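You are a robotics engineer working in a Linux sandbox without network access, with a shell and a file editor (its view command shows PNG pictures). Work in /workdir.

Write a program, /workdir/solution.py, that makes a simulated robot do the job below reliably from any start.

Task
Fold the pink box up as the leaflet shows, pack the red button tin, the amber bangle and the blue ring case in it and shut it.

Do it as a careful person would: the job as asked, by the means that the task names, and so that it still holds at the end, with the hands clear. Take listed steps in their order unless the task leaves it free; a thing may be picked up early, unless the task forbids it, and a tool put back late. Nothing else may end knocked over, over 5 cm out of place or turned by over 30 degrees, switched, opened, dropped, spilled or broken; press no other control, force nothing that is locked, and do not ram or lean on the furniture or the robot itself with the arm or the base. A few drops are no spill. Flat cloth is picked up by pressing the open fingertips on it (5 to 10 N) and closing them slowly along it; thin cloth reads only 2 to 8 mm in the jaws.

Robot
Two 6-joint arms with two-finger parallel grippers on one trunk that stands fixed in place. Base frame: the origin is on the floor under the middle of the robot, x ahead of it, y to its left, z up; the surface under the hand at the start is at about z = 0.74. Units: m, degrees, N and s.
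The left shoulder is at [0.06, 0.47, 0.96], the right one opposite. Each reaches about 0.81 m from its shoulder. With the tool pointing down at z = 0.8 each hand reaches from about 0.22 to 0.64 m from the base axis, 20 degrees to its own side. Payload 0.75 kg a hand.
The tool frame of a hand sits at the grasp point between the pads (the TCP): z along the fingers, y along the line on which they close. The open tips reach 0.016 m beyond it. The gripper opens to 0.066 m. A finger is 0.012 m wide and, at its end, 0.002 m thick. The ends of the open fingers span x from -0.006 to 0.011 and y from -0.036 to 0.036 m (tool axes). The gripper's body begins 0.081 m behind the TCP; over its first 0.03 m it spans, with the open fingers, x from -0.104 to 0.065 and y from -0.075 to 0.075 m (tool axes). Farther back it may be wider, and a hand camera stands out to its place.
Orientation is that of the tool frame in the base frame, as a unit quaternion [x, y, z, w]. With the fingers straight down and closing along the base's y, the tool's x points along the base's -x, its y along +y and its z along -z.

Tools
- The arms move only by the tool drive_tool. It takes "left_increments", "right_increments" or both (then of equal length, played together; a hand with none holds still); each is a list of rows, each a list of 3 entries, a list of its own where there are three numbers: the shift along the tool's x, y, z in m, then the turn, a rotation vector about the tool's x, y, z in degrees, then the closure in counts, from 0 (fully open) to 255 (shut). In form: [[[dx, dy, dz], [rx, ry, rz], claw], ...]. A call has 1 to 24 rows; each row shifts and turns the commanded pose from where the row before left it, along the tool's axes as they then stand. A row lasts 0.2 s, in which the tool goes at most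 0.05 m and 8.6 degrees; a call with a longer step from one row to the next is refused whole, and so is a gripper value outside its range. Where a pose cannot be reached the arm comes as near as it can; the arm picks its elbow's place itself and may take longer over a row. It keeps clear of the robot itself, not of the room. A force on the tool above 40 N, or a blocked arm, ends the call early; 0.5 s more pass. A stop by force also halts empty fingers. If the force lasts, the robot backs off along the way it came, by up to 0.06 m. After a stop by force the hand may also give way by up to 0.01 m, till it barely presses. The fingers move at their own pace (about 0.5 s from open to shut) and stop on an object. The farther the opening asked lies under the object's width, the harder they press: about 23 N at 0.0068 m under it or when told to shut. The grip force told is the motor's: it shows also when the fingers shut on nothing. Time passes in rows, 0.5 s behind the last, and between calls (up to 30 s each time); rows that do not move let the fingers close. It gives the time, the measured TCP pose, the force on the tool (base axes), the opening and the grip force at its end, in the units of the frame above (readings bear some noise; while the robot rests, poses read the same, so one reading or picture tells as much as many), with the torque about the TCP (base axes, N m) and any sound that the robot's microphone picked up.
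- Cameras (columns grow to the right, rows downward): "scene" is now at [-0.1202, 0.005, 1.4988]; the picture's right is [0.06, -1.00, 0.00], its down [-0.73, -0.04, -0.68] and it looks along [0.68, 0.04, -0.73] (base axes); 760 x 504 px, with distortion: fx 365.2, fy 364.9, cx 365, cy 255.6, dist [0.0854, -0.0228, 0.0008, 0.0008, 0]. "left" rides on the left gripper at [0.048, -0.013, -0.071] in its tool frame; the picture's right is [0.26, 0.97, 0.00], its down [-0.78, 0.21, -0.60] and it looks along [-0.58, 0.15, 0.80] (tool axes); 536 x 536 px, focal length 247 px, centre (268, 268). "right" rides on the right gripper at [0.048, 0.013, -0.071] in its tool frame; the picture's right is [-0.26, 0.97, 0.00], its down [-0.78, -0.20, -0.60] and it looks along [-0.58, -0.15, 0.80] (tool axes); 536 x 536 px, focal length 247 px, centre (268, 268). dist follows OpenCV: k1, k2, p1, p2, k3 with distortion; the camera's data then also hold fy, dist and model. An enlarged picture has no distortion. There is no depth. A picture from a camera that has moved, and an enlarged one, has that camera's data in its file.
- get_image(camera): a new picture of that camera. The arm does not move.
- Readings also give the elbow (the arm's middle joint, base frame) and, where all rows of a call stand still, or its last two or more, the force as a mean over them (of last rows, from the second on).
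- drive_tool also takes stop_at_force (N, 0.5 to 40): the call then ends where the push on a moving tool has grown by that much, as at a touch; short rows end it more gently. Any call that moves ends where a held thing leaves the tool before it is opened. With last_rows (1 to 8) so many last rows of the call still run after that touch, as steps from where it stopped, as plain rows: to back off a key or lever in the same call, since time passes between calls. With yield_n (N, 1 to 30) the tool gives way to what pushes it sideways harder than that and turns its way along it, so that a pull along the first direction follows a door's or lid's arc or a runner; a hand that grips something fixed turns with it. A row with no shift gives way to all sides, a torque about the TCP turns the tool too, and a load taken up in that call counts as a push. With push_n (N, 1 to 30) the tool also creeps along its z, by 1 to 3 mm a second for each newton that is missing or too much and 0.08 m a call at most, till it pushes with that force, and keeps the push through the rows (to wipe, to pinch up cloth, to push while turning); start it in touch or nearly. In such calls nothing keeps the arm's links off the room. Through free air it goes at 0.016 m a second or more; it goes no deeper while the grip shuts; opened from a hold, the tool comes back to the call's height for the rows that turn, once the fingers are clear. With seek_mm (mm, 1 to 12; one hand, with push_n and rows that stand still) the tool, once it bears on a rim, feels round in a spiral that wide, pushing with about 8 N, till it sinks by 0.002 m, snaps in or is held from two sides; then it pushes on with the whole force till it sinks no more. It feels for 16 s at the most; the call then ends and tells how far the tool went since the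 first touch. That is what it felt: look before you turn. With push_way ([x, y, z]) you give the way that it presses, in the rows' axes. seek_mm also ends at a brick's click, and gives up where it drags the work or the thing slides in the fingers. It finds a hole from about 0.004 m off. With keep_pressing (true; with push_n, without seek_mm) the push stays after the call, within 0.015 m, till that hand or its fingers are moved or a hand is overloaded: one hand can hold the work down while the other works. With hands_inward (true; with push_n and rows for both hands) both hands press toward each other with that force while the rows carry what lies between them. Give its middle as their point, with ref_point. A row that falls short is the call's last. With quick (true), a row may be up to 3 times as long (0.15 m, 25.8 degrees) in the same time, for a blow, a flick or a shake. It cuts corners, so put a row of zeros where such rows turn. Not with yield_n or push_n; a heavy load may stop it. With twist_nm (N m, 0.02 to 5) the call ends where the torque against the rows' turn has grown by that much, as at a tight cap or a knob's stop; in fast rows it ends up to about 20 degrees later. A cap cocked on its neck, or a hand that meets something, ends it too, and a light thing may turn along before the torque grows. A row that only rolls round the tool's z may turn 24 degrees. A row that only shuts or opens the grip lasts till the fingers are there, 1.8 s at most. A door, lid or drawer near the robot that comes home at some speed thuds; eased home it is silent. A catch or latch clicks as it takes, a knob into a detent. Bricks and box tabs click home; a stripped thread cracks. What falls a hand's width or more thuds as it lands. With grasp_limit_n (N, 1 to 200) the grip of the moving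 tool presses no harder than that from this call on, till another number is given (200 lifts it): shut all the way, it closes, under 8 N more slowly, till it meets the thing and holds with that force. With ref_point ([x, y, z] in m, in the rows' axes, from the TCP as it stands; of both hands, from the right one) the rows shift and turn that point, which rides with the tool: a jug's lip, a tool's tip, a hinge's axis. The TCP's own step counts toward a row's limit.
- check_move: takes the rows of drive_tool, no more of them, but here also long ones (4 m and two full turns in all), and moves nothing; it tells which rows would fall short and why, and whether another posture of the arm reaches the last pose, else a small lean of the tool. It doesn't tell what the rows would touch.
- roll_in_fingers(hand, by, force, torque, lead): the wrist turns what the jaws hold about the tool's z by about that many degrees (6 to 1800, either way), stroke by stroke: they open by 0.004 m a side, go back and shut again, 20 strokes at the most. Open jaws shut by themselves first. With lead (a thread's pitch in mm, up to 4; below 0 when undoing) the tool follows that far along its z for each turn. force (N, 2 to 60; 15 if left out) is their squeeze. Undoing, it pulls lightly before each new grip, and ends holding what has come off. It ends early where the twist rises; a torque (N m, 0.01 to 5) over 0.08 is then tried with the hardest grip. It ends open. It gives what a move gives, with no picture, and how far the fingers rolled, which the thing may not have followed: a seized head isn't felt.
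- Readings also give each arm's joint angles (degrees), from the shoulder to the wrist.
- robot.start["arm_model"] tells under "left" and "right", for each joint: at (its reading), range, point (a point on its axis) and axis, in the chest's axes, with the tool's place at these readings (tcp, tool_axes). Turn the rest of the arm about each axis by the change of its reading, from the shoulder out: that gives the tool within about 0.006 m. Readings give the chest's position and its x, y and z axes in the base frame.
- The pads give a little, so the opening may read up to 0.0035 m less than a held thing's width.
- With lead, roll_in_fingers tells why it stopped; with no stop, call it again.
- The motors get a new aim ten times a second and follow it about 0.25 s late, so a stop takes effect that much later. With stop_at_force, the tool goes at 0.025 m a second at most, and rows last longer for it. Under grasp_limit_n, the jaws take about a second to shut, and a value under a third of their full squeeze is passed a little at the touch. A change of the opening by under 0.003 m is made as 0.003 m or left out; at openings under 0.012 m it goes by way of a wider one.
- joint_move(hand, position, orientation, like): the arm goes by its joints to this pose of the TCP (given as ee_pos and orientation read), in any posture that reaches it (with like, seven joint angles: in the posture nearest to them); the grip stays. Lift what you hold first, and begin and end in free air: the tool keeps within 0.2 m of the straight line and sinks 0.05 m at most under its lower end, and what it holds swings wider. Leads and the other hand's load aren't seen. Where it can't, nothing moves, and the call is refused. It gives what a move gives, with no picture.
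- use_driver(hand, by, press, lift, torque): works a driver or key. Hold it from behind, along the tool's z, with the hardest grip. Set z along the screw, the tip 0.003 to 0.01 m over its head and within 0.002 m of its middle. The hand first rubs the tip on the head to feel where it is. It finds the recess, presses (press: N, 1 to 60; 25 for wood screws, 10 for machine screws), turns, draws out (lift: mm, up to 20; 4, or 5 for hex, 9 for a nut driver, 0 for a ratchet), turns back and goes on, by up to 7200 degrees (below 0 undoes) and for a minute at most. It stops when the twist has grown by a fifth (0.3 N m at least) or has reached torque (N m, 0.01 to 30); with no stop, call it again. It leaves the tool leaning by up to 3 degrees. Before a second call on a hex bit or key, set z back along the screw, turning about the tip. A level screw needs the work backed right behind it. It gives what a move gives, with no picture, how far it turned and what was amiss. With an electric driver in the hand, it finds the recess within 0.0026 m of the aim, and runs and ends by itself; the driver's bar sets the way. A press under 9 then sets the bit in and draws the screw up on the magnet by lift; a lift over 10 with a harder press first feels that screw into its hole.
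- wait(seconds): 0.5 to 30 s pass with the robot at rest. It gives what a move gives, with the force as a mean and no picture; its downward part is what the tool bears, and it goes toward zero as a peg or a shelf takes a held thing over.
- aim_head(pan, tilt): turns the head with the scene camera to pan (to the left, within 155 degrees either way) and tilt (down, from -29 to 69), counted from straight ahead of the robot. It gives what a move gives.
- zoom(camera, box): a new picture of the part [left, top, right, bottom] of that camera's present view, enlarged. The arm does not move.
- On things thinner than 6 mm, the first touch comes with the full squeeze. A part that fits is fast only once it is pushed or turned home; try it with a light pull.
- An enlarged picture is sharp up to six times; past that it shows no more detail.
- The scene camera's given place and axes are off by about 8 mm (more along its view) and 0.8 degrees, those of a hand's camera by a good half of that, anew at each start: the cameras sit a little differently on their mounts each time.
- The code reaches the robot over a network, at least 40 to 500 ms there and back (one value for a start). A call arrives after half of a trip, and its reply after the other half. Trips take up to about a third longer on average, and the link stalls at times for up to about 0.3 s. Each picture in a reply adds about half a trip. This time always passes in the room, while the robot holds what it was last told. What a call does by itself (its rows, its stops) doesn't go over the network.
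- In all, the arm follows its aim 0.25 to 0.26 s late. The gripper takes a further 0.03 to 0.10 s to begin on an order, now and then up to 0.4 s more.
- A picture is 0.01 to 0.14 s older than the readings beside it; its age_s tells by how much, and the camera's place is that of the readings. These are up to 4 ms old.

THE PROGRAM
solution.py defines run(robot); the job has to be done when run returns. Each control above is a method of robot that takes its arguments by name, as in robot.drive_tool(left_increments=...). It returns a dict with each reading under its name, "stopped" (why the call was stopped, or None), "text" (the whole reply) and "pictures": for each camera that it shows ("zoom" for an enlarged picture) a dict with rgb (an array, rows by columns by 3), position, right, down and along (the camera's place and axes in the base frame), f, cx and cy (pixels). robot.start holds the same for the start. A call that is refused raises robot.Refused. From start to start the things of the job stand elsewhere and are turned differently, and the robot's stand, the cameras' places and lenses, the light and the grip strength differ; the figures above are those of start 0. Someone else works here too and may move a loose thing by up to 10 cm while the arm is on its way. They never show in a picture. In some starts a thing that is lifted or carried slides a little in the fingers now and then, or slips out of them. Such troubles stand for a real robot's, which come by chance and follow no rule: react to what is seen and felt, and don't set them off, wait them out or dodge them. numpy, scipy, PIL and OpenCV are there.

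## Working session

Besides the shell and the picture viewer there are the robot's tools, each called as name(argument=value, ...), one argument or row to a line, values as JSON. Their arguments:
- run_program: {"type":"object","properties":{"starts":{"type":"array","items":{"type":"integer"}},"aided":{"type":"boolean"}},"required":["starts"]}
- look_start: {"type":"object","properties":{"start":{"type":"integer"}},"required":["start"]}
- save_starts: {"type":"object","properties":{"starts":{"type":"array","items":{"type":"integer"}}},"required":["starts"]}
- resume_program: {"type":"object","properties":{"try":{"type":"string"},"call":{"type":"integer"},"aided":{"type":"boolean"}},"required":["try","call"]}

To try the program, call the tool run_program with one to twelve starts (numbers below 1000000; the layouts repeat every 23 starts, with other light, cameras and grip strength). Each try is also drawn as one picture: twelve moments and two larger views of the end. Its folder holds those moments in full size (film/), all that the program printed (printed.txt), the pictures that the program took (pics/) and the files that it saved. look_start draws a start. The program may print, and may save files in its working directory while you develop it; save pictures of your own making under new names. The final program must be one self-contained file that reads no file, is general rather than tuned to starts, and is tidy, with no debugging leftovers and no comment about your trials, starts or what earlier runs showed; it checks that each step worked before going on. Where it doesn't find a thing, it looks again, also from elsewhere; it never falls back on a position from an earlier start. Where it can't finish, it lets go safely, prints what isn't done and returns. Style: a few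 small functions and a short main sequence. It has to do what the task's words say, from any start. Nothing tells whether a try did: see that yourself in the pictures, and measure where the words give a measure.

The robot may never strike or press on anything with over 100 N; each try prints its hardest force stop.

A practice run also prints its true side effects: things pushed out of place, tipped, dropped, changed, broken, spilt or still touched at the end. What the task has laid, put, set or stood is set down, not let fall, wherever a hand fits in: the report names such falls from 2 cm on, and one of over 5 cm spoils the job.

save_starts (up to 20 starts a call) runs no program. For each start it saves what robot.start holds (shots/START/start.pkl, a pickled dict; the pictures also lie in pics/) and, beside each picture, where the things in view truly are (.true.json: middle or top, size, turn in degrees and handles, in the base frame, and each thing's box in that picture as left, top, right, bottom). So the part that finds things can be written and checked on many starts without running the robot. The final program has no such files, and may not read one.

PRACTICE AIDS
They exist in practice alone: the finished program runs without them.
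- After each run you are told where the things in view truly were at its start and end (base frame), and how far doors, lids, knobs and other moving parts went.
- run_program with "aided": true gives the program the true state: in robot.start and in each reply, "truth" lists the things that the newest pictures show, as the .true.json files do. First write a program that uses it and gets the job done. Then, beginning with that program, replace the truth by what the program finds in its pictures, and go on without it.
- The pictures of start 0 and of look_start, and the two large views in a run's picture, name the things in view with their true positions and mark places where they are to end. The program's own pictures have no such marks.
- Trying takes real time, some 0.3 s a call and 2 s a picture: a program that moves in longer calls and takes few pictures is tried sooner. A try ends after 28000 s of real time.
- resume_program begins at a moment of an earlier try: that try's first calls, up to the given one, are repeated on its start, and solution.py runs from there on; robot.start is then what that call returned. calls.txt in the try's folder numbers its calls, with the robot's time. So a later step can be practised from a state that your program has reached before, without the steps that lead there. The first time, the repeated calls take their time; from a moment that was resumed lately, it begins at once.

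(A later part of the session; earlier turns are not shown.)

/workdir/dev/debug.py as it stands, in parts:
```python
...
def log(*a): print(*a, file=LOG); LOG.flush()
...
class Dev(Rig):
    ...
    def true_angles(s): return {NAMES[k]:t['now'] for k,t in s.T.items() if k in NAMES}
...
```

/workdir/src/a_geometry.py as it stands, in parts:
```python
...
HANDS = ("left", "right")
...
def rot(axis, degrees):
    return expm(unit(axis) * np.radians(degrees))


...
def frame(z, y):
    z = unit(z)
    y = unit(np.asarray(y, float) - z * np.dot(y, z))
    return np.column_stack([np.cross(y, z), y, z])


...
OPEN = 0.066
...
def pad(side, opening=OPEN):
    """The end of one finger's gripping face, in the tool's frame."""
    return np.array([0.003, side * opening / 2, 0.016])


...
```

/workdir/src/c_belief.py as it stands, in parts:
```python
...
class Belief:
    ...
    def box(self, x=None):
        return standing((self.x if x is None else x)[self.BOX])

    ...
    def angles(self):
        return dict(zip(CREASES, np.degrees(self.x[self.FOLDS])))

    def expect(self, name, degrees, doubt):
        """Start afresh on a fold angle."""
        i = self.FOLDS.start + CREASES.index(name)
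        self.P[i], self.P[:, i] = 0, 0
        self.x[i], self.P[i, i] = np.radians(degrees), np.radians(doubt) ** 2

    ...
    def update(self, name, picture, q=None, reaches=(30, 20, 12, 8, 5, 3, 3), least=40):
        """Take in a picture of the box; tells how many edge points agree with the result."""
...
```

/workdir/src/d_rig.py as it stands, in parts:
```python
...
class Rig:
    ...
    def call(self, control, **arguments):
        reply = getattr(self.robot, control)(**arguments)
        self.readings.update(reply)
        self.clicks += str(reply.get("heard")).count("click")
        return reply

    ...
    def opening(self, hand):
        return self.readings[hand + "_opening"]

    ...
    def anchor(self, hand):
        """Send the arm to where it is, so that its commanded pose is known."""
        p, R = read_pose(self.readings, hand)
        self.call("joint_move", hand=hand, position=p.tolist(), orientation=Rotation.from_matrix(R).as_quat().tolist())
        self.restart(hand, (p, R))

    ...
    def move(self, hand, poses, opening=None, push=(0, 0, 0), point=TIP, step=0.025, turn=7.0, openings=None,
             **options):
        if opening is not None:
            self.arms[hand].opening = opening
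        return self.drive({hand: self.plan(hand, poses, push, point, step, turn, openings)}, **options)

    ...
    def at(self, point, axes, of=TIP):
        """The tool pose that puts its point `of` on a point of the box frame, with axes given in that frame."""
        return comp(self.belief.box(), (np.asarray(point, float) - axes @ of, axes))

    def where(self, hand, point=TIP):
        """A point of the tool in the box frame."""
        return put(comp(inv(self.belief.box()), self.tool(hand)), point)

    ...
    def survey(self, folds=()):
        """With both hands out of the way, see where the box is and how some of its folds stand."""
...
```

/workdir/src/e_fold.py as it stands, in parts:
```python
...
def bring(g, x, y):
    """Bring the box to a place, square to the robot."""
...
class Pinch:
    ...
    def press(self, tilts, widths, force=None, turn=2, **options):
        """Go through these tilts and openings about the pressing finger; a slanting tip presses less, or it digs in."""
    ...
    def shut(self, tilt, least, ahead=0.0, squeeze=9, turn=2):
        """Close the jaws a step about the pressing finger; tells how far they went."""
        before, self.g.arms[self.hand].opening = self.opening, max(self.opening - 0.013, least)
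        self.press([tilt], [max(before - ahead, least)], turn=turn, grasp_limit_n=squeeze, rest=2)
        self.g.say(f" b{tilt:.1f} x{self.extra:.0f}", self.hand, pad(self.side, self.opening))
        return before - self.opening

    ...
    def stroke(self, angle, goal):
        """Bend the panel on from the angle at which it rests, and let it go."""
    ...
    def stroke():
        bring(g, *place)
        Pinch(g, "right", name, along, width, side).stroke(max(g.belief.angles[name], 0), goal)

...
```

```bash
cd /workdir && awk 'NR>=440' runs/104_start16/calls.txt | grep -n -e zoom -e wait | tr '\n' ';' | sed 's/[0-9]*://g' | cut -c1-1500; ls runs/104_start16/pics | tail -30 | tr '\n' ' '; ls runs/104_start16/film
```

```text
445 1155.9 s zoom;446 1156.7 s zoom;458 1185.1 s zoom;459 1185.8 s zoom;480 1233.0 s wait;491 1262.9 s zoom;500 1290.8 s wait;506 1304.6 s zoom;518 1340.1 s wait;529 1373.7 s zoom;530 1374.5 s zoom;541 1400.4 s zoom;542 1401.3 s zoom;565 1446.0 s zoom;588 1491.8 s zoom;611 1537.1 s zoom;633 1580.6 s zoom;634 1581.4 s zoom;644 1605.5 s zoom;667 1652.0 s zoom;690 1698.3 s zoom;713 1744.4 s zoom;714 1745.2 s zoom;727 1772.8 s zoom;750 1819.2 s zoom;774 1867.4 s zoom;
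600_zoom.json 600_zoom.png 601_zoom.json 601_zoom.png 625_zoom.json 625_zoom.png 648_zoom.json 648_zoom.png 672_zoom.json 672_zoom.png 695_zoom.json 695_zoom.png 696_zoom.json 696_zoom.png 706_zoom.json 706_zoom.png 729_zoom.json 729_zoom.png 753_zoom.json 753_zoom.png 776_zoom.json 776_zoom.png 777_zoom.json 777_zoom.png 791_zoom.json 791_zoom.png 814_zoom.json 814_zoom.png 839_zoom.json 839_zoom.png 00_0s.png
01_58s.png
02_116s.png
03_196s.png
04_302s.png
05_467s.png
06_644s.png
07_841s.png
08_1038s.png
09_1279s.png
10_1580s.png
11_1868s.png
```

View /workdir/runs/104_start16/film.png

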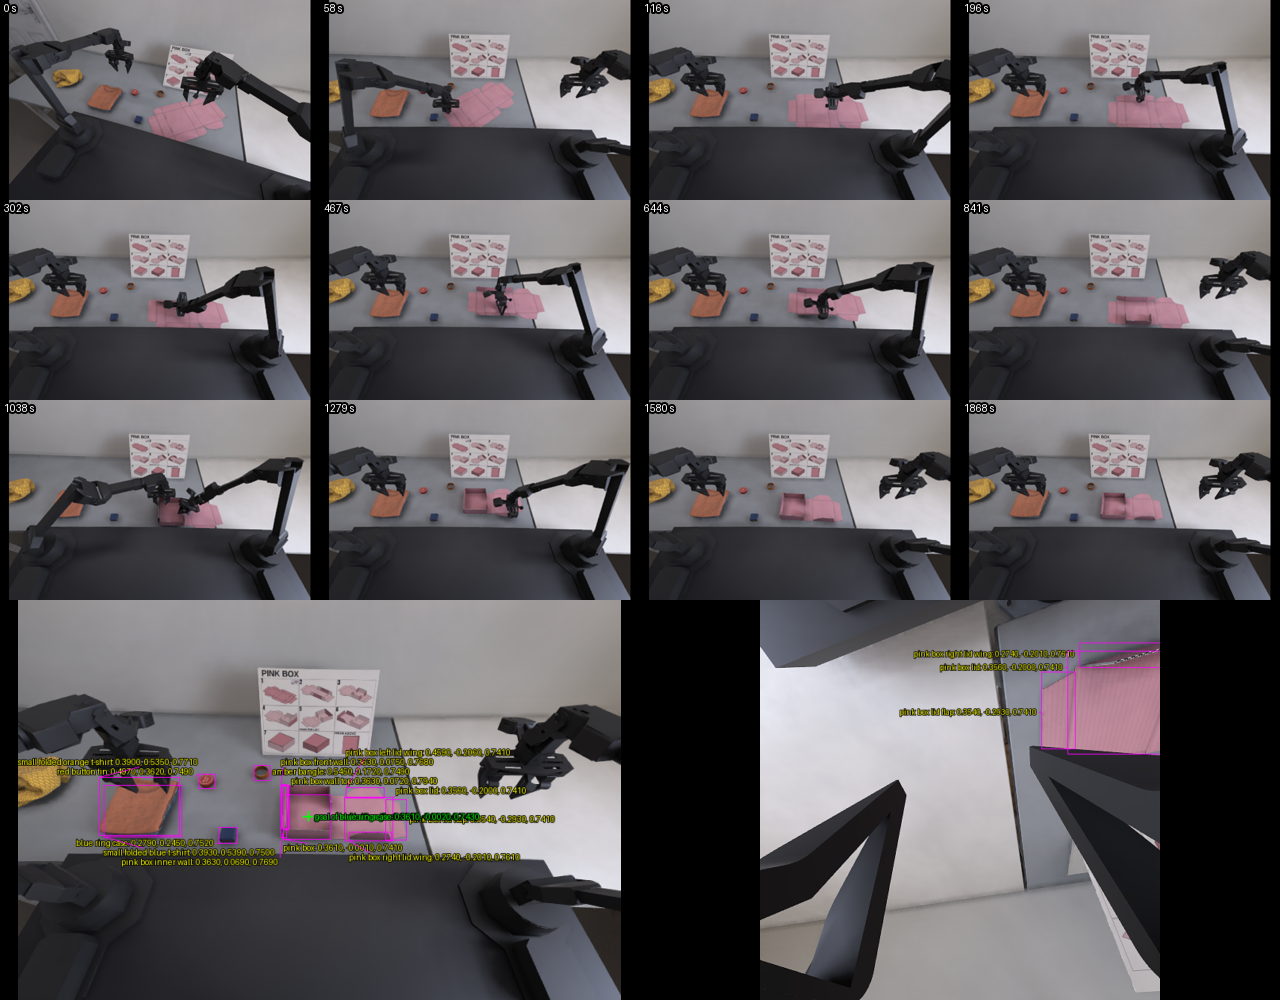

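```bash
cd /workdir && cp runs/105_start16/state_787.pkl dev/state.pkl && cat > dev/fw.py <<'E'
def prep(g):
    for h in HANDS: g.anchor(h)
    g.belief.expect('far wing',0,1); g.belief.expect('flap',0,1)
    g.survey({'near wing':(60,110)})
def once(g,P=Pinch,side=-1,along=-0.214):
    P(g,'right','far wing',along,0.0443,side).stroke(0,160)
    g.survey({'far wing':(0,110)})
E
cat dev/fw.py - <<'E' | dev/mk.sh
def main(g):
    prep(g)
    for i in range(3):
        bring(g,0.35,-0.01); once(g)
        if g.belief.angles['far wing']>5: break
E
```

```text
(no output)
```

resume_program(
  try="104_start16",
  call=542,
  aided=true,
)

```text
start 16: the program ran to its end; ended at 1528 s after 59 calls; force stops 1, the hardest at 40 N; side effects: none; picture: runs/106_start16/film.png
truly, at the start (base frame, m): pink box middle [0.357, -0.002, 0.741], turned -144.0 degrees; red button tin middle [0.497, 0.362, 0.749], turned 167.0 degrees; pink box inside top [0.358, -0.003, 0.742], turned -144.0 degrees; amber bangle middle [0.545, 0.172, 0.749], turned 48.0 degrees; blue ring case middle [0.279, 0.245, 0.752], turned -180.0 degrees; small folded orange t-shirt middle [0.39, 0.535, 0.771], turned -89.0 degrees; small folded blue t-shirt middle [0.393, 0.539, 0.75], turned -91.0 degrees; pink box right side middle [0.266, -0.068, 0.741], turned to -0.0 degrees (shut 90.0, open 0.0); pink box right front ear middle [0.206, 0.015, 0.741], turned to -0.0 degrees (shut 90.0, open 0.0); pink box right back ear middle [0.326, -0.15, 0.741], turned to 0.0 degrees (shut 90.0, open 0.0); pink box front wall middle [0.297, 0.081, 0.741], turned to -0.0 degrees (shut 90.0, open 0.0); pink box back wall middle [0.417, -0.084, 0.741], turned to -0.0 degrees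 (shut 90.0, open 0.0); pink box wall top middle [0.28, 0.105, 0.741], turned to -0.0 degrees (shut 90.0, open 0.0); pink box inner wall middle [0.263, 0.128, 0.741], turned to -0.0 degrees (shut 90.0, open 0.0); pink box left front ear middle [0.388, 0.147, 0.741], turned to -0.0 degrees (shut 90.0, open 0.0); pink box left side middle [0.448, 0.065, 0.741], turned to -0.0 degrees (shut 90.0, open 0.0)
truly, at the end (base frame, m): pink box middle [0.338, -0.009, 0.741], turned 175.0 degrees; red button tin middle [0.497, 0.362, 0.749], turned 167.0 degrees; pink box inside top [0.338, -0.011, 0.743], turned 175.0 degrees; amber bangle middle [0.545, 0.172, 0.749], turned 48.0 degrees; blue ring case middle [0.279, 0.245, 0.752], turned -180.0 degrees; pink box lid flap middle [0.314, -0.301, 0.741], turned to 0.2 degrees (shut 90.0, open 0.0); small folded orange t-shirt middle [0.39, 0.535, 0.771], turned -89.0 degrees; small folded blue t-shirt middle [0.393, 0.539, 0.75], turned -91.0 degrees; pink box right lid wing middle [0.239, -0.204, 0.761], turned to 89.8 degrees (shut 90.0, open 0.0); pink box lid middle [0.322, -0.208, 0.741], turned to -0.0 degrees (shut 90.0, open 0.0); pink box left lid wing middle [0.42, -0.22, 0.752], turned to 33.0 degrees (shut 90.0, open 0.0); pink box wall top middle [0.345, 0.064, 0.794], turned to 82.7 degrees (shut 90.0, open 0.0); pink box right front ear middle [0.288, 0.068, 0.768], turned to 89.6 degrees (shut 90.0, open 0.0); pink box front wall middle [0.345, 0.066, 0.768], turned to 89.5 degrees (shut 90.0, open 0.0); pink box inner wall middle [0.344, 0.06, 0.769], turned to 96.5 degrees (shut 90.0, open 0.0); pink box left front ear middle [0.401, 0.059, 0.767], turned to 89.6 degrees (shut 90.0, open 0.0)
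truly, parts that move: pink box right side turns from 90 (shut) to 0 (open) degrees: -0 at the start, -0 to 144.5 on the way, 89.4 at the end; pink box right front ear turns from 90 (shut) to 0 (open) degrees: -0 at the start, -17.9 to 150.4 on the way, 89.6 at the end; pink box right back ear turns from 90 (shut) to 0 (open) degrees: 0 at the start, -17.8 to 149.3 on the way, 85.2 at the end; pink box front wall turns from 90 (shut) to 0 (open) degrees: -0 at the start, -2.1 to 90.5 on the way, 89.5 at the end; pink box back wall turns from 90 (shut) to 0 (open) degrees: -0 at the start, -1.1 to 0.6 on the way, 0 at the end; pink box wall top turns from 90 (shut) to 0 (open) degrees: -0 at the start, -0.1 to 100.2 on the way, 82.7 at the end; pink box inner wall turns from 90 (shut) to 0 (open) degrees: -0 at the start, -0 to 108.5 on the way, 96.5 at the end; pink box left front ear turns from 90 (shut) to 0 (open) degrees: -0 at the start, -29.3 to 149.5 on the way, 89.6 at the end
```

```bash
cd /workdir && cut -c1-130 $(ls -d runs/* | tail -1)/log.txt
```

```text
792 measured 459 0.96 0.000 <nW 92/90> at[348  -9   0] top=83 inner=96 nW=90 box[-1  1  1]-1 
798 felt    r [ 128.9 -216.4   -2.9] F[-2. -2. 10.] op62/0  box[-1  1  1]-1 
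800 felt    r [ 127.9 -217.4   -2.9] F[-4. -3.  5.] op62/0  box[-2  0  1]-1 
801 felt    r [ 116.6 -218.1   -2.6] F[6. 1. 2.] op63/1  box[-5  2  1]-3 
803  b-2.3 x-3 r [ 117.  -217.7   -2.3] F[-4. -1. 26.] op61/10  box[-5  2  1]-3 
805  b-2.3 x-1 r [ 116.3 -217.7   -2.1] F[ 0.  1. 21.] op55/7  box[-5  2  1]-3 
806  b-0.3 x-0 r [ 116.5 -217.7   -0.2] F[ 1.  1. 20.] op55/7 fW=3.6 box[-5  2  1]-3 
807  b3.7 x0 r [ 116.2 -217.7    3.6] F[ 1.  1. 20.] op55/8 fW=8.3 box[-5  2  1]-3 
808  b12.0 x3 r [ 114.6 -217.8   11.4] F[ 4.  3. 18.] op54/8 fW=18 box[-5  2  1]-3 
809  b21.0 x3 r [  99.2 -218.1   14.3] F[-2.  1. 21.] op40/0 fW=3.8 box[-5  2  1]-3 
809 held     box[-5  2  1]-3 
815 measured 378 0.95 0.000 <fW 5/4> at[343  -8  -3]  box[-1  0  1]-0 
819 felt    r [ 129.7 -215.5   -2.7] F[ 0. -1.  6.] op63/0  box[-1  0  1]-0 
821 felt    r [ 128.6 -217.5   -2.7] F[-5. -3.  5.] op62/0  box[-3 -1  1]-0 
822 felt    r [ 118.3 -217.1   -2.5] F[4. 1. 2.] op63/1  box[-4  0  1]-1 
824  b-2.2 x-2 r [ 118.  -216.9   -2.3] F[-3. -0. 22.] op61/11  box[-4  0  1]-2 
826  b-2.2 x0 r [ 118.  -216.8   -1.9] F[-1.  1. 21.] op58/8  box[-5  0  1]-2 
827  b-0.2 x-1 r [ 118.  -216.6    0.1] F[-1. -0. 22.] op58/7 fW=6.7 box[-5  0  1]-2 
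828  b3.8 x1 r [ 117.5 -216.7    4.3] F[ 1.  1. 19.] op58/8 fW=12 box[-5  0  1]-2 
829  b12.0 x2 r [ 115.9 -216.5   12.2] F[ 2.  1. 19.] op57/7 fW=22 box[-5  0  1]-2 
830  b21.0 x2 r [ 111.8 -216.3   20.4] F[ 2.  1. 20.] op56/8 fW=34 box[-5  0  1]-2 
831  b30.0 x5 r [ 106.8 -216.9   27.1] F[ 5.  3. 14.] op53/5 fW=44 box[-5  0  1]-2 
832  b38.0 x4 r [ 102.6 -216.6   31.5] F[ 5.  1. 18.] op50/5 fW=52 box[-5  0  1]-2 
833  b46.0 x0 r [  97.5 -216.1   35.2] F[ 4.  0. 20.] op48/4 fW=60 box[-5  0  1]-2 
837 hold    l [-0.3 72.2 54.1] F[-2.  1. 17.] op0/22  box[-5  0  1]-2 
837 held     box[-5  0  1]-2 
846 measured 325 0.95 0.000 <fW 36/33> at[340 -10  -4] fW=33 box[-2  1  1]-1 
== mark end call 846 t 1527.5
```

```bash
cd /workdir && cat >> dev/fw.py <<'E'
class Probe(Pinch):
    roll=yaw=0
    def pose(self, tilt, opening=OPEN, lift=0.0):
        axes = rot(np.cross(self.out, Z), tilt) @ rot(Z,self.yaw) @ rot(self.out,self.roll) @ frame(-Z, self.side * self.out)
        lift += self.height + 0.0021 * max(np.sin(np.radians(tilt)), 0)
        return self.g.at(self.foot + lift * Z, axes, pad(-self.side, opening))
    def lift(self,gap):
        g=self.g; o=[]
        for tilt in (self.tilt+2,self.tilt+6,6):
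            self.shut(tilt,gap,0,9,2)
        op=self.opening
        for i in range(5):
            o.append(g.true_angles()[self.name]); g.call('wait',seconds=2.5); g.call('get_image',camera='scene')
        o.append(g.true_angles()[self.name])
        log('RES',self.name,self.label,'flat %.1f op %.0f'%(self.flat,op*1000),o)
        self.press([0],[self.opening],8)
def probe(g,label,P=Probe,name='far wing',along=-0.214,width=0.0443,side=-1,place=(0.35,-0.01),**k):
    bring(g,*place)
    p=P(g,'right',name,along,width,side); p.name=name; p.label=label; p.__dict__.update(k)
    p.stroke(0,160); g.survey({name:(0,30)})
E
cat dev/fw.py - <<'E' | dev/mk.sh
def main(g):
    prep(g)
    for r,y in ((0,0),(5,-5),(-5,5),(5,5),(-5,-5),(0,0),(5,-5),(-5,5),(0,-4),(0,4),(4,0),(-4,0)):
        probe(g,f'roll {r} yaw {y}',roll=r,yaw=y)
E
```

```text
(no output)
```

resume_program(
  try="104_start16",
  call=542,
  aided=true,
)

```text
start 16: the program ran to its end; ended at 2372 s after 486 calls; force stops 0; side effects: none; picture: runs/107_start16/film.png
truly, at the start (base frame, m): pink box middle [0.357, -0.002, 0.741], turned -144.0 degrees; red button tin middle [0.497, 0.362, 0.749], turned 167.0 degrees; pink box inside top [0.358, -0.003, 0.742], turned -144.0 degrees; amber bangle middle [0.545, 0.172, 0.749], turned 48.0 degrees; blue ring case middle [0.279, 0.245, 0.752], turned -180.0 degrees; small folded orange t-shirt middle [0.39, 0.535, 0.771], turned -89.0 degrees; small folded blue t-shirt middle [0.393, 0.539, 0.75], turned -91.0 degrees; pink box right side middle [0.266, -0.068, 0.741], turned to -0.0 degrees (shut 90.0, open 0.0); pink box right front ear middle [0.206, 0.015, 0.741], turned to -0.0 degrees (shut 90.0, open 0.0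); pink box right back ear middle [0.326, -0.15, 0.741], turned to 0.0 degrees (shut 90.0, open 0.0); pink box front wall middle [0.297, 0.081, 0.741], turned to -0.0 degrees (shut 90.0, open 0.0); pink box back wall middle [0.417, -0.084, 0.741], turned to -0.0 degrees (shut 90.0, open 0.0); pink box wall top middle [0.28, 0.105, 0.741], turned to -0.0 degrees (shut 90.0, open 0.0); pink box inner wall middle [0.263, 0.128, 0.741], turned to -0.0 degrees (shut 90.0, open 0.0); pink box left front ear middle [0.388, 0.147, 0.741], turned to -0.0 degrees (shut 90.0, open 0.0); pink box left side middle [0.448, 0.065, 0.741], turned to -0.0 degrees (shut 90.0, open 0.0)
truly, at the end (base frame, m): pink box middle [0.343, -0.007, 0.741], turned 177.0 degrees; red button tin middle [0.497, 0.362, 0.749], turned 167.0 degrees; pink box inside top [0.343, -0.008, 0.743], turned 177.0 degrees; amber bangle middle [0.545, 0.172, 0.749], turned 48.0 degrees; blue ring case middle [0.279, 0.245, 0.752], turned -180.0 degrees; pink box lid flap middle [0.326, -0.299, 0.741], turned to 0.1 degrees (shut 90.0, open 0.0); small folded orange t-shirt middle [0.39, 0.535, 0.771], turned -89.0 degrees; small folded blue t-shirt middle [0.393, 0.539, 0.75], turned -91.0 degrees; pink box right lid wing middle [0.249, -0.205, 0.761], turned to 89.6 degrees (shut 90.0, open 0.0); pink box lid middle [0.331, -0.206, 0.741], turned to 0.0 degrees (shut 90.0, open 0.0); pink box wall top middle [0.347, 0.066, 0.794], turned to 82.7 degrees (shut 90.0, open 0.0); pink box right front ear middle [0.29, 0.069, 0.768], turned to 89.6 degrees (shut 90.0, open 0.0); pink box left lid wing middle [0.433, -0.216, 0.742], turned to 1.3 degrees (shut 90.0, open 0.0); pink box front wall middle [0.348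, 0.069, 0.768], turned to 89.5 degrees (shut 90.0, open 0.0); pink box inner wall middle [0.347, 0.063, 0.769], turned to 96.4 degrees (shut 90.0, open 0.0); pink box back wall middle [0.337, -0.109, 0.741], turned to -0.0 degrees (shut 90.0, open 0.0)
truly, parts that move: pink box right side turns from 90 (shut) to 0 (open) degrees: -0 at the start, -0 to 89.4 on the way, 89.3 at the end; pink box right front ear turns from 90 (shut) to 0 (open) degrees: -0 at the start, -0 to 89.6 on the way, 89.6 at the end; pink box right back ear turns from 90 (shut) to 0 (open) degrees: 0 at the start, 0 to 85.2 on the way, 85.2 at the end; pink box front wall turns from 90 (shut) to 0 (open) degrees: -0 at the start, -0 to 89.5 on the way, 89.5 at the end; pink box back wall turns from 90 (shut) to 0 (open) degrees: -0 at the start, -0.2 to 0.1 on the way, -0 at the end; pink box wall top turns from 90 (shut) to 0 (open) degrees: -0 at the start, -0 to 82.7 on the way, 82.7 at the end; pink box inner wall turns from 90 (shut) to 0 (open) degrees: -0 at the start, -0 to 96.5 on the way, 96.4 at the end; pink box left front ear turns from 90 (shut) to 0 (open) degrees: -0 at the start, -0 to -0 on the way, -0 at the end
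```

```bash
cd /workdir && grep -e RES -e Error -e Trace -e STOP $(ls -d runs/* | tail -1)/log.txt | cut -c1-130
```

```text
RES far wing roll 0 yaw 0 flat -2.3 op 58 [11.6, 11.7, 11.7, 11.8, 11.8, 11.8]
RES far wing roll 5 yaw -5 flat -2.1 op 56 [11.3, 11.3, 11.4, 11.4, 11.4, 11.5]
RES far wing roll -5 yaw 5 flat -2.2 op 54 [10.8, 10.9, 10.9, 10.9, 11.0, 11.0]
RES far wing roll 5 yaw 5 flat -1.8 op 36 [0.6, 0.6, 0.6, 0.6, 0.6, 0.6]
RES far wing roll -5 yaw -5 flat -1.9 op 56 [10.7, 10.7, 10.8, 10.8, 10.8, 10.8]
RES far wing roll 0 yaw 0 flat -1.8 op 57 [11.4, 11.5, 11.6, 11.6, 11.6, 11.6]
RES far wing roll 5 yaw -5 flat -2.0 op 58 [11.6, 11.6, 11.6, 11.7, 11.7, 11.7]
RES far wing roll -5 yaw 5 flat -1.8 op 57 [10.7, 10.8, 10.9, 10.9, 10.9, 10.9]
RES far wing roll 0 yaw -4 flat -2.3 op 56 [11.5, 11.5, 11.5, 11.6, 11.6, 11.6]
RES far wing roll 0 yaw 4 flat -1.8 op 59 [11.2, 11.2, 11.2, 11.2, 11.2, 11.2]
RES far wing roll 4 yaw 0 flat -2.2 op 54 [10.6, 0.4, 0.4, 0.4, 0.4, 0.4]
RES far wing roll -4 yaw 0 flat -1.9 op 57 [10.7, 10.8, 10.8, 10.9, 10.9, 10.9]
```

```bash
cd /workdir && cat > dev/fw2.py <<'E'
def prep(g):
    for h in HANDS: g.anchor(h)
    g.belief.expect('far wing',0,1); g.belief.expect('flap',0,1)
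    g.survey({'near wing':(60,110)})
class Probe(Pinch):
    roll=yaw=0
    def pose(self, tilt, opening=OPEN, lift=0.0):
        axes = rot(np.cross(self.out, Z), tilt) @ rot(Z,self.yaw) @ rot(self.out,self.roll) @ frame(-Z, self.side * self.out)
        lift += self.height + 0.0021 * max(np.sin(np.radians(tilt)), 0)
        return self.g.at(self.foot + lift * Z, axes, pad(-self.side, opening))
SPEC={'far':((0.34,-0.15),-0.02,0.052,-1),'near':((0.4,-0.15),-0.02,0.052,1),'near wing':((0.402,-0.01),-0.214,0.0443,1),'far wing':((0.35,-0.01),-0.214,0.0443,-1),'flap':((0.35,-0.01),0,0.0443,-1)}
def probe(g,name,P=Probe,**k):
    place,along,width,side=SPEC[name]
    bring(g,*place)
    p=P(g,'right',name,along,width,side); p.__dict__.update(k)
    p.stroke(0,160); g.survey({name:(0,60)})
    log('RES',name,k,'tilt',p.tilt,'rest',g.true_angles()[name])
E
cat dev/fw2.py - <<'E' | dev/mk.sh
def main(g):
    prep(g)
    probe(g,'far wing',roll=-5,yaw=5)
    probe(g,'flap',roll=-5,yaw=5)
E
```

```text
(no output)
```

resume_program(
  try="104_start16",
  call=542,
  aided=true,
)

```text
start 16: the program ran to its end; ended at 1523 s after 59 calls; force stops 0; side effects: none; picture: runs/108_start16/film.png
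truly, at the start (base frame, m): pink box middle [0.357, -0.002, 0.741], turned -144.0 degrees; red button tin middle [0.497, 0.362, 0.749], turned 167.0 degrees; pink box inside top [0.358, -0.003, 0.742], turned -144.0 degrees; amber bangle middle [0.545, 0.172, 0.749], turned 48.0 degrees; blue ring case middle [0.279, 0.245, 0.752], turned -180.0 degrees; small folded orange t-shirt middle [0.39, 0.535, 0.771], turned -89.0 degrees; small folded blue t-shirt middle [0.393, 0.539, 0.75], turned -91.0 degrees; pink box right side middle [0.266, -0.068, 0.741], turned to -0.0 degrees (shut 90.0, open 0.0); pink box right front ear middle [0.206, 0.015, 0.741], turned to -0.0 degrees (shut 90.0, open 0.0); pink box right back ear middle [0.326, -0.15, 0.741], turned to 0.0 degrees (shut 90.0, open 0.0); pink box front wall middle [0.297, 0.081, 0.741], turned to -0.0 degrees (shut 90.0, open 0.0); pink box back wall middle [0.417, -0.084, 0.741], turned to -0.0 degrees (shut 90.0, open 0.0); pink box wall top middle [0.28, 0.105, 0.741], turned to -0.0 degrees (shut 90.0, open 0.0); pink box inner wall middle [0.263, 0.128, 0.741], turned to -0.0 degrees (shut 90.0, open 0.0); pink box left front ear middle [0.388, 0.147, 0.741], turned to -0.0 degrees (shut 90.0, open 0.0); pink box left side middle [0.448, 0.065, 0.741], turned to -0.0 degrees (shut 90.0, open 0.0)
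truly, at the end (base frame, m): pink box middle [0.342, 0.005, 0.741], turned 177.0 degrees; red button tin middle [0.497, 0.362, 0.749], turned 167.0 degrees; pink box inside top [0.342, 0.004, 0.743], turned 177.0 degrees; amber bangle middle [0.545, 0.172, 0.749], turned 48.0 degrees; blue ring case middle [0.279, 0.245, 0.752], turned -180.0 degrees; pink box lid flap middle [0.327, -0.285, 0.751], turned to 25.2 degrees (shut 90.0, open 0.0); small folded orange t-shirt middle [0.39, 0.535, 0.771], turned -89.0 degrees; small folded blue t-shirt middle [0.393, 0.539, 0.75], turned -91.0 degrees; pink box right lid wing middle [0.249, -0.193, 0.762], turned to 89.8 degrees (shut 90.0, open 0.0); pink box wall top middle [0.346, 0.078, 0.794], turned to 83.5 degrees (shut 90.0, open 0.0); pink box lid middle [0.332, -0.194, 0.741], turned to -0.1 degrees (shut 90.0, open 0.0); pink box right front ear middle [0.288, 0.081, 0.768], turned to 89.6 degrees (shut 90.0, open 0.0); pink box front wall middle [0.346, 0.081, 0.768], turned to 89.5 degrees (shut 90.0, open 0.0); pink box inner wall middle [0.345, 0.075, 0.769], turned to 95.6 degrees (shut 90.0, open 0.0); pink box left lid wing middle [0.434, -0.203, 0.741], turned to 0.1 degrees (shut 90.0, open 0.0); pink box right side middle [0.255, 0.009, 0.768], turned to 89.4 degrees (shut 90.0, open 0.0)
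truly, parts that move: pink box right side turns from 90 (shut) to 0 (open) degrees: -0 at the start, -0 to 89.4 on the way, 89.4 at the end; pink box right front ear turns from 90 (shut) to 0 (open) degrees: -0 at the start, -0 to 89.6 on the way, 89.6 at the end; pink box right back ear turns from 90 (shut) to 0 (open) degrees: 0 at the start, 0 to 85.2 on the way, 85.2 at the end; pink box front wall turns from 90 (shut) to 0 (open) degrees: -0 at the start, -0 to 90 on the way, 89.5 at the end; pink box back wall turns from 90 (shut) to 0 (open) degrees: -0 at the start, -0.1 to 0.1 on the way, 0.1 at the end; pink box wall top turns from 90 (shut) to 0 (open) degrees: -0 at the start, -0 to 83.5 on the way, 83.5 at the end; pink box inner wall turns from 90 (shut) to 0 (open) degrees: -0 at the start, -0 to 96.5 on the way, 95.6 at the end; pink box left front ear turns from 90 (shut) to 0 (open) degrees: -0 at the start, -0 to -0 on the way, -0 at the end
```

```bash
cd /workdir && cut -c1-110 $(ls -d runs/* | tail -1)/log.txt
```

```text
792 measured 454 0.96 0.000 <nW 92/90> at[348  -9   0] top=83 inner=96 nW=90 box[-1  1  1]-1 
797 felt    r [ 128.1 -210.8   -2.5] F[-3. -2.  9.] op62/0  box[-1  1  1]-1 
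799 felt    r [ 127.6 -210.9   -2.5] F[-5. -3.  5.] op62/0  box[-2  0  1]-1 
800 felt    r [ 117.6 -211.2   -2.1] F[6. 1. 2.] op63/1  box[-5  2  1]-3 
802  b-2.3 x-3 r [ 117.8 -210.    -2.1] F[-6. -3. 22.] op61/10  box[-5  2  1]-3 
804  b-2.3 x-4 r [ 117.2 -210.    -1.8] F[-2. -2. 23.] op54/8  box[-5  2  1]-3 
805  b-0.3 x-3 r [ 117.6 -210.    -0.3] F[-2. -1. 21.] op54/8 fW=3.1 box[-5  2  1]-3 
806  b3.7 x-1 r [ 117.  -210.     3.4] F[-0. -0. 19.] op54/7 fW=7.7 box[-5  2  1]-3 
807  b12.0 x-0 r [ 105.  -210.8    8.6] F[-5. -4. 20.] op42/0  box[-4  2  1]-3 
807 held     box[-4  2  1]-3 
813 measured 391 0.95 0.000 <fW 1/0> at[344  -7  -2]  box[-2  1  1]-1 
RES far wing {'roll': -5, 'yaw': 5} tilt 12 rest 0.1
819 felt    r [   4.6 -320.    -1.4] F[ 1. -1.  5.] op62/0  box[-2  1  1]-1 
821 felt    r [   2.8 -322.8   -1.5] F[2. 1. 4.] op62/0  box[-2  1  1]-1 
822 felt    r [   1.3 -306.2   -1.4] F[-2. -2.  2.] op62/0  box[-2 11  1]-1 
824  b-2.6 x-0 r [   1.4 -305.8   -1.8] F[ 1. -0. 22.] op61/10  box[-2 11  1]-1 
826  b-2.6 x4 r [   1.2 -305.1   -1.1] F[-1. -0. 11.] op52/8  box[-2 11  1]-1 
827  b-0.6 x3 r [   1.5 -305.3    0.5] F[-2.  1. 22.] op52/8 flap=2.7 box[-2 11  1]-1 
828  b3.4 x1 r [   1.5 -304.9    4. ] F[-3. -1. 23.] op52/8 flap=7.3 box[-2 11  1]-1 
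829  b12.0 x1 r [   1.5 -303.2   11.3] F[-3. -2. 22.] op51/7 flap=17 box[-2 11  1]-1 
830  b21.0 x-3 r [   1.6 -300.4   18.8] F[-4. -4. 25.] op50/5 flap=27 box[-2 11  1]-1 
831  b30.0 x-4 r [   1.6 -296.5   25. ] F[-3. -4. 20.] op49/5 flap=36 box[-2 11  1]-1 
832  b38.0 x-7 r [   1.4 -292.    30. ] F[-3. -5. 20.] op47/4 flap=45 box[-2 11  1]-1 
833  b46.0 x-6 r [   1.5 -289.4   32.4] F[-4. -6. 15.] op42/8 flap=48 box[-2 12  1]-1 
837 hold    l [-0.7 74.1 50.4] F[-2.  1. 11.] op0/20  box[-2 12  1]-1 
837 held     box[-2 12  1]-1 
846 measured 418 0.96 0.000 <flap 28/25> at[344   4  -3] flap=25 box[-2  1  1]-0 
RES flap {'roll': -5, 'yaw': 5} tilt 20 rest 25.2
== mark end call 846 t 1522.3
```

```bash
cd /workdir && cat > dev/fw3.py <<'E'
class Margin(Probe):
    H=0
    def press(self, tilts, widths, force=None, turn=2, **options):
        g, hand = self.g, self.hand
        force = force or np.interp(tilts[-1], (15, 40), (21, 16))
        if g.move(hand, list(map(self.pose, tilts, widths)), push=-(force + self.extra) * Z - self.H*(g.belief.box()[1]@self.out),
                  point=pad(-self.side, widths[-1]), turn=turn, **options):
            self.extra = np.clip(self.extra + 0.8 * (force - g.force(hand)[2]), -8, 8)
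        self.tilt, self.opening = tilts[-1], g.opening(hand)
        self.foot = g.where(hand, pad(-self.side, self.opening)) * [1, 1, 0]
    def lift(self,gap):
        g=self.g; o=[]
        def note(v): o.append(f"{v}:{g.true_angles()[self.name]}/{self.opening*1000:.0f}/{g.readings['right_gripper_force']:.0f}")
        for tilt in (self.tilt+2,self.tilt+6,6):
            self.shut(tilt,gap,0,9,2)
        note('')
        for v in self.values:
            if g.true_angles()[self.name]<3: break
            if self.kind=='S': self.shut(6,gap,0,v,2)
            if self.kind=='H': self.H=v; self.shut(6,gap,0,9,2)
            if self.kind=='T': self.shut(v,gap,0,9,2)
            note(v)
        log('RES',self.kind,' '.join(o)); self.H=0
        self.press([0],[self.opening],8)
E
cat dev/fw2.py dev/fw3.py - <<'E' | dev/mk.sh
def main(g):
    prep(g)
    for i in range(2):
        for kind,values in (('S',(12,15,18,22,30)),('S',(7,5,4,3,2,1)),('H',(3,6,9,12)),('H',(-3,-6,-9,-12)),('T',(0,6,0,6,0,6))):
            probe(g,'far wing',Margin,kind=kind,values=values,name_=0) if 0 else None
            place,along,width,side=SPEC['far wing']; bring(g,*place)
            p=Margin(g,'right','far wing',along,width,side); p.__dict__.update(kind=kind,values=values,name='far wing')
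            p.stroke(0,160); g.survey({'far wing':(0,60)})
E
```

```text
(no output)
```

resume_program(
  try="104_start16",
  call=542,
  aided=true,
)

```text
start 16: the program ran to its end; ended at 2051 s after 334 calls; force stops 0; side effects: none; picture: runs/109_start16/film.png
truly, at the start (base frame, m): pink box middle [0.357, -0.002, 0.741], turned -144.0 degrees; red button tin middle [0.497, 0.362, 0.749], turned 167.0 degrees; pink box inside top [0.358, -0.003, 0.742], turned -144.0 degrees; amber bangle middle [0.545, 0.172, 0.749], turned 48.0 degrees; blue ring case middle [0.279, 0.245, 0.752], turned -180.0 degrees; small folded orange t-shirt middle [0.39, 0.535, 0.771], turned -89.0 degrees; small folded blue t-shirt middle [0.393, 0.539, 0.75], turned -91.0 degrees; pink box right side middle [0.266, -0.068, 0.741], turned to -0.0 degrees (shut 90.0, open 0.0); pink box right front ear middle [0.206, 0.015, 0.741], turned to -0.0 degrees (shut 90.0, open 0.0); pink box right back ear middle [0.326, -0.15, 0.741], turned to 0.0 degrees (shut 90.0, open 0.0); pink box front wall middle [0.297, 0.081, 0.741], turned to -0.0 degrees (shut 90.0, open 0.0); pink box back wall middle [0.417, -0.084, 0.741], turned to -0.0 degrees (shut 90.0, open 0.0); pink box wall top middle [0.28, 0.105, 0.741], turned to -0.0 degrees (shut 90.0, open 0.0); pink box inner wall middle [0.263, 0.128, 0.741], turned to -0.0 degrees (shut 90.0, open 0.0); pink box left front ear middle [0.388, 0.147, 0.741], turned to -0.0 degrees (shut 90.0, open 0.0); pink box left side middle [0.448, 0.065, 0.741], turned to -0.0 degrees (shut 90.0, open 0.0)
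truly, at the end (base frame, m): pink box middle [0.343, -0.004, 0.741], turned 175.0 degrees; red button tin middle [0.497, 0.362, 0.749], turned 167.0 degrees; pink box inside top [0.343, -0.005, 0.743], turned 175.0 degrees; amber bangle middle [0.545, 0.172, 0.749], turned 48.0 degrees; blue ring case middle [0.279, 0.245, 0.752], turned -180.0 degrees; pink box lid flap middle [0.315, -0.295, 0.741], turned to 0.1 degrees (shut 90.0, open 0.0); small folded orange t-shirt middle [0.39, 0.535, 0.771], turned -89.0 degrees; small folded blue t-shirt middle [0.393, 0.539, 0.75], turned -91.0 degrees; pink box right lid wing middle [0.242, -0.198, 0.761], turned to 89.6 degrees (shut 90.0, open 0.0); pink box lid middle [0.324, -0.203, 0.741], turned to 0.0 degrees (shut 90.0, open 0.0); pink box wall top middle [0.35, 0.069, 0.794], turned to 82.7 degrees (shut 90.0, open 0.0); pink box right front ear middle [0.293, 0.074, 0.768], turned to 89.6 degrees (shut 90.0, open 0.0); pink box left lid wing middle [0.426, -0.216, 0.742], turned to 1.1 degrees (shut 90.0, open 0.0); pink box front wall middle [0.35, 0.072, 0.768], turned to 89.5 degrees (shut 90.0, open 0.0); pink box inner wall middle [0.35, 0.065, 0.769], turned to 96.5 degrees (shut 90.0, open 0.0); pink box back wall middle [0.333, -0.105, 0.741], turned to -0.0 degrees (shut 90.0, open 0.0)
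truly, parts that move: pink box right side turns from 90 (shut) to 0 (open) degrees: -0 at the start, -0 to 89.4 on the way, 89.3 at the end; pink box right front ear turns from 90 (shut) to 0 (open) degrees: -0 at the start, -0 to 89.6 on the way, 89.6 at the end; pink box right back ear turns from 90 (shut) to 0 (open) degrees: 0 at the start, 0 to 85.2 on the way, 85.2 at the end; pink box front wall turns from 90 (shut) to 0 (open) degrees: -0 at the start, -0 to 89.5 on the way, 89.5 at the end; pink box back wall turns from 90 (shut) to 0 (open) degrees: -0 at the start, -0.3 to 0.1 on the way, -0 at the end; pink box wall top turns from 90 (shut) to 0 (open) degrees: -0 at the start, -0 to 82.7 on the way, 82.7 at the end; pink box inner wall turns from 90 (shut) to 0 (open) degrees: -0 at the start, -0 to 96.5 on the way, 96.5 at the end; pink box left front ear turns from 90 (shut) to 0 (open) degrees: -0 at the start, -0 to -0 on the way, -0 at the end
```

```bash
cd /workdir && grep -e RES -e Error -e Trace -e STOP $(ls -d runs/* | tail -1)/log.txt | cut -c1-170
```

```text
RES S :11.4/57/8 12:11.9/57/11 15:11.9/57/14 18:11.9/57/17 22:0.2/45/1
RES S :11.7/58/8 7:11.9/58/7 5:11.9/58/6 4:11.9/58/6 3:11.7/58/4 2:0.4/46/1
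RES H :11.4/57/7 3:11.5/57/7 6:10.4/57/8 9:9.1/57/8 12:7.4/56/8
RES H :11.4/58/8 -3:11.8/58/8 -6:0.1/48/2
RES T :11.9/58/8 0:4.3/58/8 6:12.1/58/8 0:4.3/58/9 6:11.9/58/8 0:4.6/58/8 6:11.7/58/7
RES S :11.8/58/8 12:11.8/58/11 15:11.9/57/14 18:0.1/45/1
RES S :11.9/59/8 7:12.0/59/8 5:12.0/59/5 4:12.1/59/6 3:0.3/53/2
RES H :11.2/55/8 3:11.2/55/7 6:11.0/55/8 9:8.9/55/8 12:7.7/54/8
RES H :11.2/54/8 -3:0.1/42/3
RES T :11.4/54/8 0:4.5/55/9 6:11.0/54/8 0:4.5/54/9 6:10.9/54/8 0:4.6/54/9 6:11.0/54/8
```

```bash
cd /workdir && cat > dev/fw3.py <<'E'
class Push(Probe):
    H=0; S=(9,7); push=0
    def press(self, tilts, widths, force=None, turn=2, **options):
        g, hand = self.g, self.hand
        force = force or np.interp(tilts[-1], (15, 40), (21, 16))
        if g.move(hand, list(map(self.pose, tilts, widths)), push=-(force + self.extra) * Z - self.H*(g.belief.box()[1]@self.out),
                  point=pad(-self.side, widths[-1]), turn=turn, **options):
            self.extra = np.clip(self.extra + 0.8 * (force - g.force(hand)[2]), -8, 8)
        self.tilt, self.opening = tilts[-1], g.opening(hand)
        self.foot = g.where(hand, pad(-self.side, self.opening)) * [1, 1, 0]
    def lift(self, gap):
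        for tilt in (self.tilt + 2, self.tilt + 6, 12, 21, 30, 38, 46):
            self.H=self.push*(tilt<25)
            if self.shut(tilt, gap, 0, *((self.S[0], 2) if tilt < 25 else (self.S[1], 3))) > 0.0105:
                self.H=0
                return
        self.g.call("wait", seconds=6)
E
cat dev/fw2.py dev/fw3.py - <<'E' | dev/mk.sh
def main(g):
    prep(g)
    probe(g,'far wing',Push,S=(11,8),push=3)
    probe(g,'flap',Push,S=(11,8),push=3)
E
```

```text
(no output)
```

resume_program(
  try="104_start16",
  call=542,
  aided=true,
)

```text
start 16: the program ran to its end; ended at 1539 s after 66 calls; force stops 0; side effects: none; picture: runs/110_start16/film.png
truly, at the start (base frame, m): pink box middle [0.357, -0.002, 0.741], turned -144.0 degrees; red button tin middle [0.497, 0.362, 0.749], turned 167.0 degrees; pink box inside top [0.358, -0.003, 0.742], turned -144.0 degrees; amber bangle middle [0.545, 0.172, 0.749], turned 48.0 degrees; blue ring case middle [0.279, 0.245, 0.752], turned -180.0 degrees; small folded orange t-shirt middle [0.39, 0.535, 0.771], turned -89.0 degrees; small folded blue t-shirt middle [0.393, 0.539, 0.75], turned -91.0 degrees; pink box right side middle [0.266, -0.068, 0.741], turned to -0.0 degrees (shut 90.0, open 0.0); pink box right front ear middle [0.206, 0.015, 0.741], turned to -0.0 degrees (shut 90.0, open 0.0); pink box right back ear middle [0.326, -0.15, 0.741], turned to 0.0 degrees (shut 90.0, open 0.0); pink box front wall middle [0.297, 0.081, 0.741], turned to -0.0 degrees (shut 90.0, open 0.0); pink box back wall middle [0.417, -0.084, 0.741], turned to -0.0 degrees (shut 90.0, open 0.0); pink box wall top middle [0.28, 0.105, 0.741], turned to -0.0 degrees (shut 90.0, open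 0.0); pink box inner wall middle [0.263, 0.128, 0.741], turned to -0.0 degrees (shut 90.0, open 0.0); pink box left front ear middle [0.388, 0.147, 0.741], turned to -0.0 degrees (shut 90.0, open 0.0); pink box left side middle [0.448, 0.065, 0.741], turned to -0.0 degrees (shut 90.0, open 0.0)
truly, at the end (base frame, m): pink box middle [0.345, -0.007, 0.741], turned 177.0 degrees; red button tin middle [0.497, 0.362, 0.749], turned 167.0 degrees; pink box inside top [0.345, -0.008, 0.743], turned 177.0 degrees; amber bangle middle [0.545, 0.172, 0.749], turned 48.0 degrees; blue ring case middle [0.279, 0.245, 0.752], turned -180.0 degrees; pink box lid flap middle [0.329, -0.299, 0.744], turned to 7.2 degrees (shut 90.0, open 0.0); small folded orange t-shirt middle [0.39, 0.535, 0.771], turned -89.0 degrees; small folded blue t-shirt middle [0.393, 0.539, 0.75], turned -91.0 degrees; pink box right lid wing middle [0.252, -0.205, 0.761], turned to 89.8 degrees (shut 90.0, open 0.0); pink box lid middle [0.334, -0.206, 0.741], turned to 0.0 degrees (shut 90.0, open 0.0); pink box wall top middle [0.349, 0.066, 0.794], turned to 84.7 degrees (shut 90.0, open 0.0); pink box right front ear middle [0.292, 0.069, 0.768], turned to 89.6 degrees (shut 90.0, open 0.0); pink box front wall middle [0.349, 0.069, 0.768], turned to 89.5 degrees (shut 90.0, open 0.0); pink box left lid wing middle [0.436, -0.215, 0.745], turned to 10.2 degrees (shut 90.0, open 0.0); pink box inner wall middle [0.349, 0.063, 0.768], turned to 94.5 degrees (shut 90.0, open 0.0); pink box back wall middle [0.339, -0.108, 0.741], turned to -0.0 degrees (shut 90.0, open 0.0)
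truly, parts that move: pink box right side turns from 90 (shut) to 0 (open) degrees: -0 at the start, -0 to 89.4 on the way, 89.4 at the end; pink box right front ear turns from 90 (shut) to 0 (open) degrees: -0 at the start, -0 to 90.1 on the way, 89.6 at the end; pink box right back ear turns from 90 (shut) to 0 (open) degrees: 0 at the start, 0 to 85.2 on the way, 85.2 at the end; pink box front wall turns from 90 (shut) to 0 (open) degrees: -0 at the start, -0 to 90.5 on the way, 89.5 at the end; pink box back wall turns from 90 (shut) to 0 (open) degrees: -0 at the start, -0.1 to -0 on the way, -0 at the end; pink box wall top turns from 90 (shut) to 0 (open) degrees: -0 at the start, -0 to 84.7 on the way, 84.7 at the end; pink box inner wall turns from 90 (shut) to 0 (open) degrees: -0 at the start, -0 to 96.5 on the way, 94.5 at the end; pink box left front ear turns from 90 (shut) to 0 (open) degrees: -0 at the start, -0 to -0 on the way, -0 at the end
```

```bash
cd /workdir && grep -v felt $(ls -d runs/* | tail -1)/log.txt | cut -c1-110
```

```text
792 measured 454 0.96 0.000 <nW 92/90> at[348  -9   0] top=83 inner=96 nW=90 box[-1  1  1]-1 
804  b-2.5 x1 r [ 118.5 -216.7   -2.4] F[-3.  0. 18.] op61/11  box[-4  1  1]-2 
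806  b-2.5 x-2 r [ 118.5 -216.5   -2.4] F[-1.  1. 20.] op58/7  box[-4  1  1]-2 
807  b-0.5 x0 r [ 118.3 -216.6   -0.3] F[ 5.  2. 18.] op58/11 fW=3.4 box[-4  1  1]-2 
808  b3.5 x2 r [ 117.9 -216.7    3.4] F[ 6.  2. 18.] op58/10 fW=8.2 box[-4  1  1]-2 
809  b12.0 x2 r [ 116.2 -216.5   11.8] F[ 8.  3. 21.] op57/11 fW=19 box[-4  1  1]-2 
810  b21.0 x3 r [ 111.5 -217.1   20. ] F[ 7.  3. 18.] op56/9 fW=30 box[-4  1  1]-3 
811  b30.0 x3 r [  96.8 -217.4   21.3] F[-3. -0. 19.] op42/0 fW=10 box[-4  1  1]-3 
814 hold    l [-0.6 74.7 52.5] F[-4.  6. 16.] op0/21  box[-4  1  1]-3 
814 held     box[-4  1  1]-3 
823 measured 388 0.96 0.000 <fW 12/10> at[346 -10  -2]  box[-2  0  1]-1 
RES far wing {'S': (11, 8), 'push': 3} tilt 20 rest 10.2
834  b-2.5 x4 r [  -5.4 -310.7   -1.7] F[ 4.  3. 20.] op61/10  box[-1  5  1]-1 
836  b-2.5 x2 r [  -6.  -310.1   -1.4] F[-0. -1. 10.] op50/7  box[-1  6  1]-1 
837  b-0.5 x3 r [  -6.3 -309.9    0.2] F[ 1. -2. 19.] op50/11  box[-1  6  1]-1 
838  b3.5 x4 r [  -6.2 -309.7    3.4] F[ 2. -3. 20.] op50/10 flap=6.5 box[-1  6  1]-1 
839  b12.0 x1 r [  -6.1 -308.5   10.2] F[-2. -5. 25.] op49/9 flap=15 box[-1  6  1]-1 
840  b21.0 x-4 r [  -6.2 -305.6   17.2] F[-3. -7. 26.] op48/10 flap=25 box[-1  6  1]-1 
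841  b30.0 x2 r [  -7.1 -293.4   19. ] F[ 0.  1. 10.] op37/0 flap=7.2 box[-1  4  1]-1 
844 hold    l [-1.4 73.4 54.8] F[-2.  1. 15.] op0/21  box[-1  4  1]-1 
844 held     box[-1  4  1]-1 
853 measured 388 0.96 0.000 <flap 9/7> at[347  -7  -3] top=85 inner=94 box[-2  0  1]-0 
RES flap {'S': (11, 8), 'push': 3} tilt 20 rest 7.2
== mark end call 853 t 1538.6
```

```bash
cd /workdir && sed -i 's/self.H=self.push\*(tilt<25)/self.H=self.push/; s/        self.g.call("wait", seconds=6)/        self.g.call("wait", seconds=6); self.H=0/' dev/fw3.py
cat dev/fw2.py dev/fw3.py - <<'E' | dev/mk.sh
def main(g):
    prep(g)
    probe(g,'far wing',Push,S=(11,11),push=3)
    probe(g,'flap',Push,S=(11,11),push=3)
E
```

```text
(no output)
```

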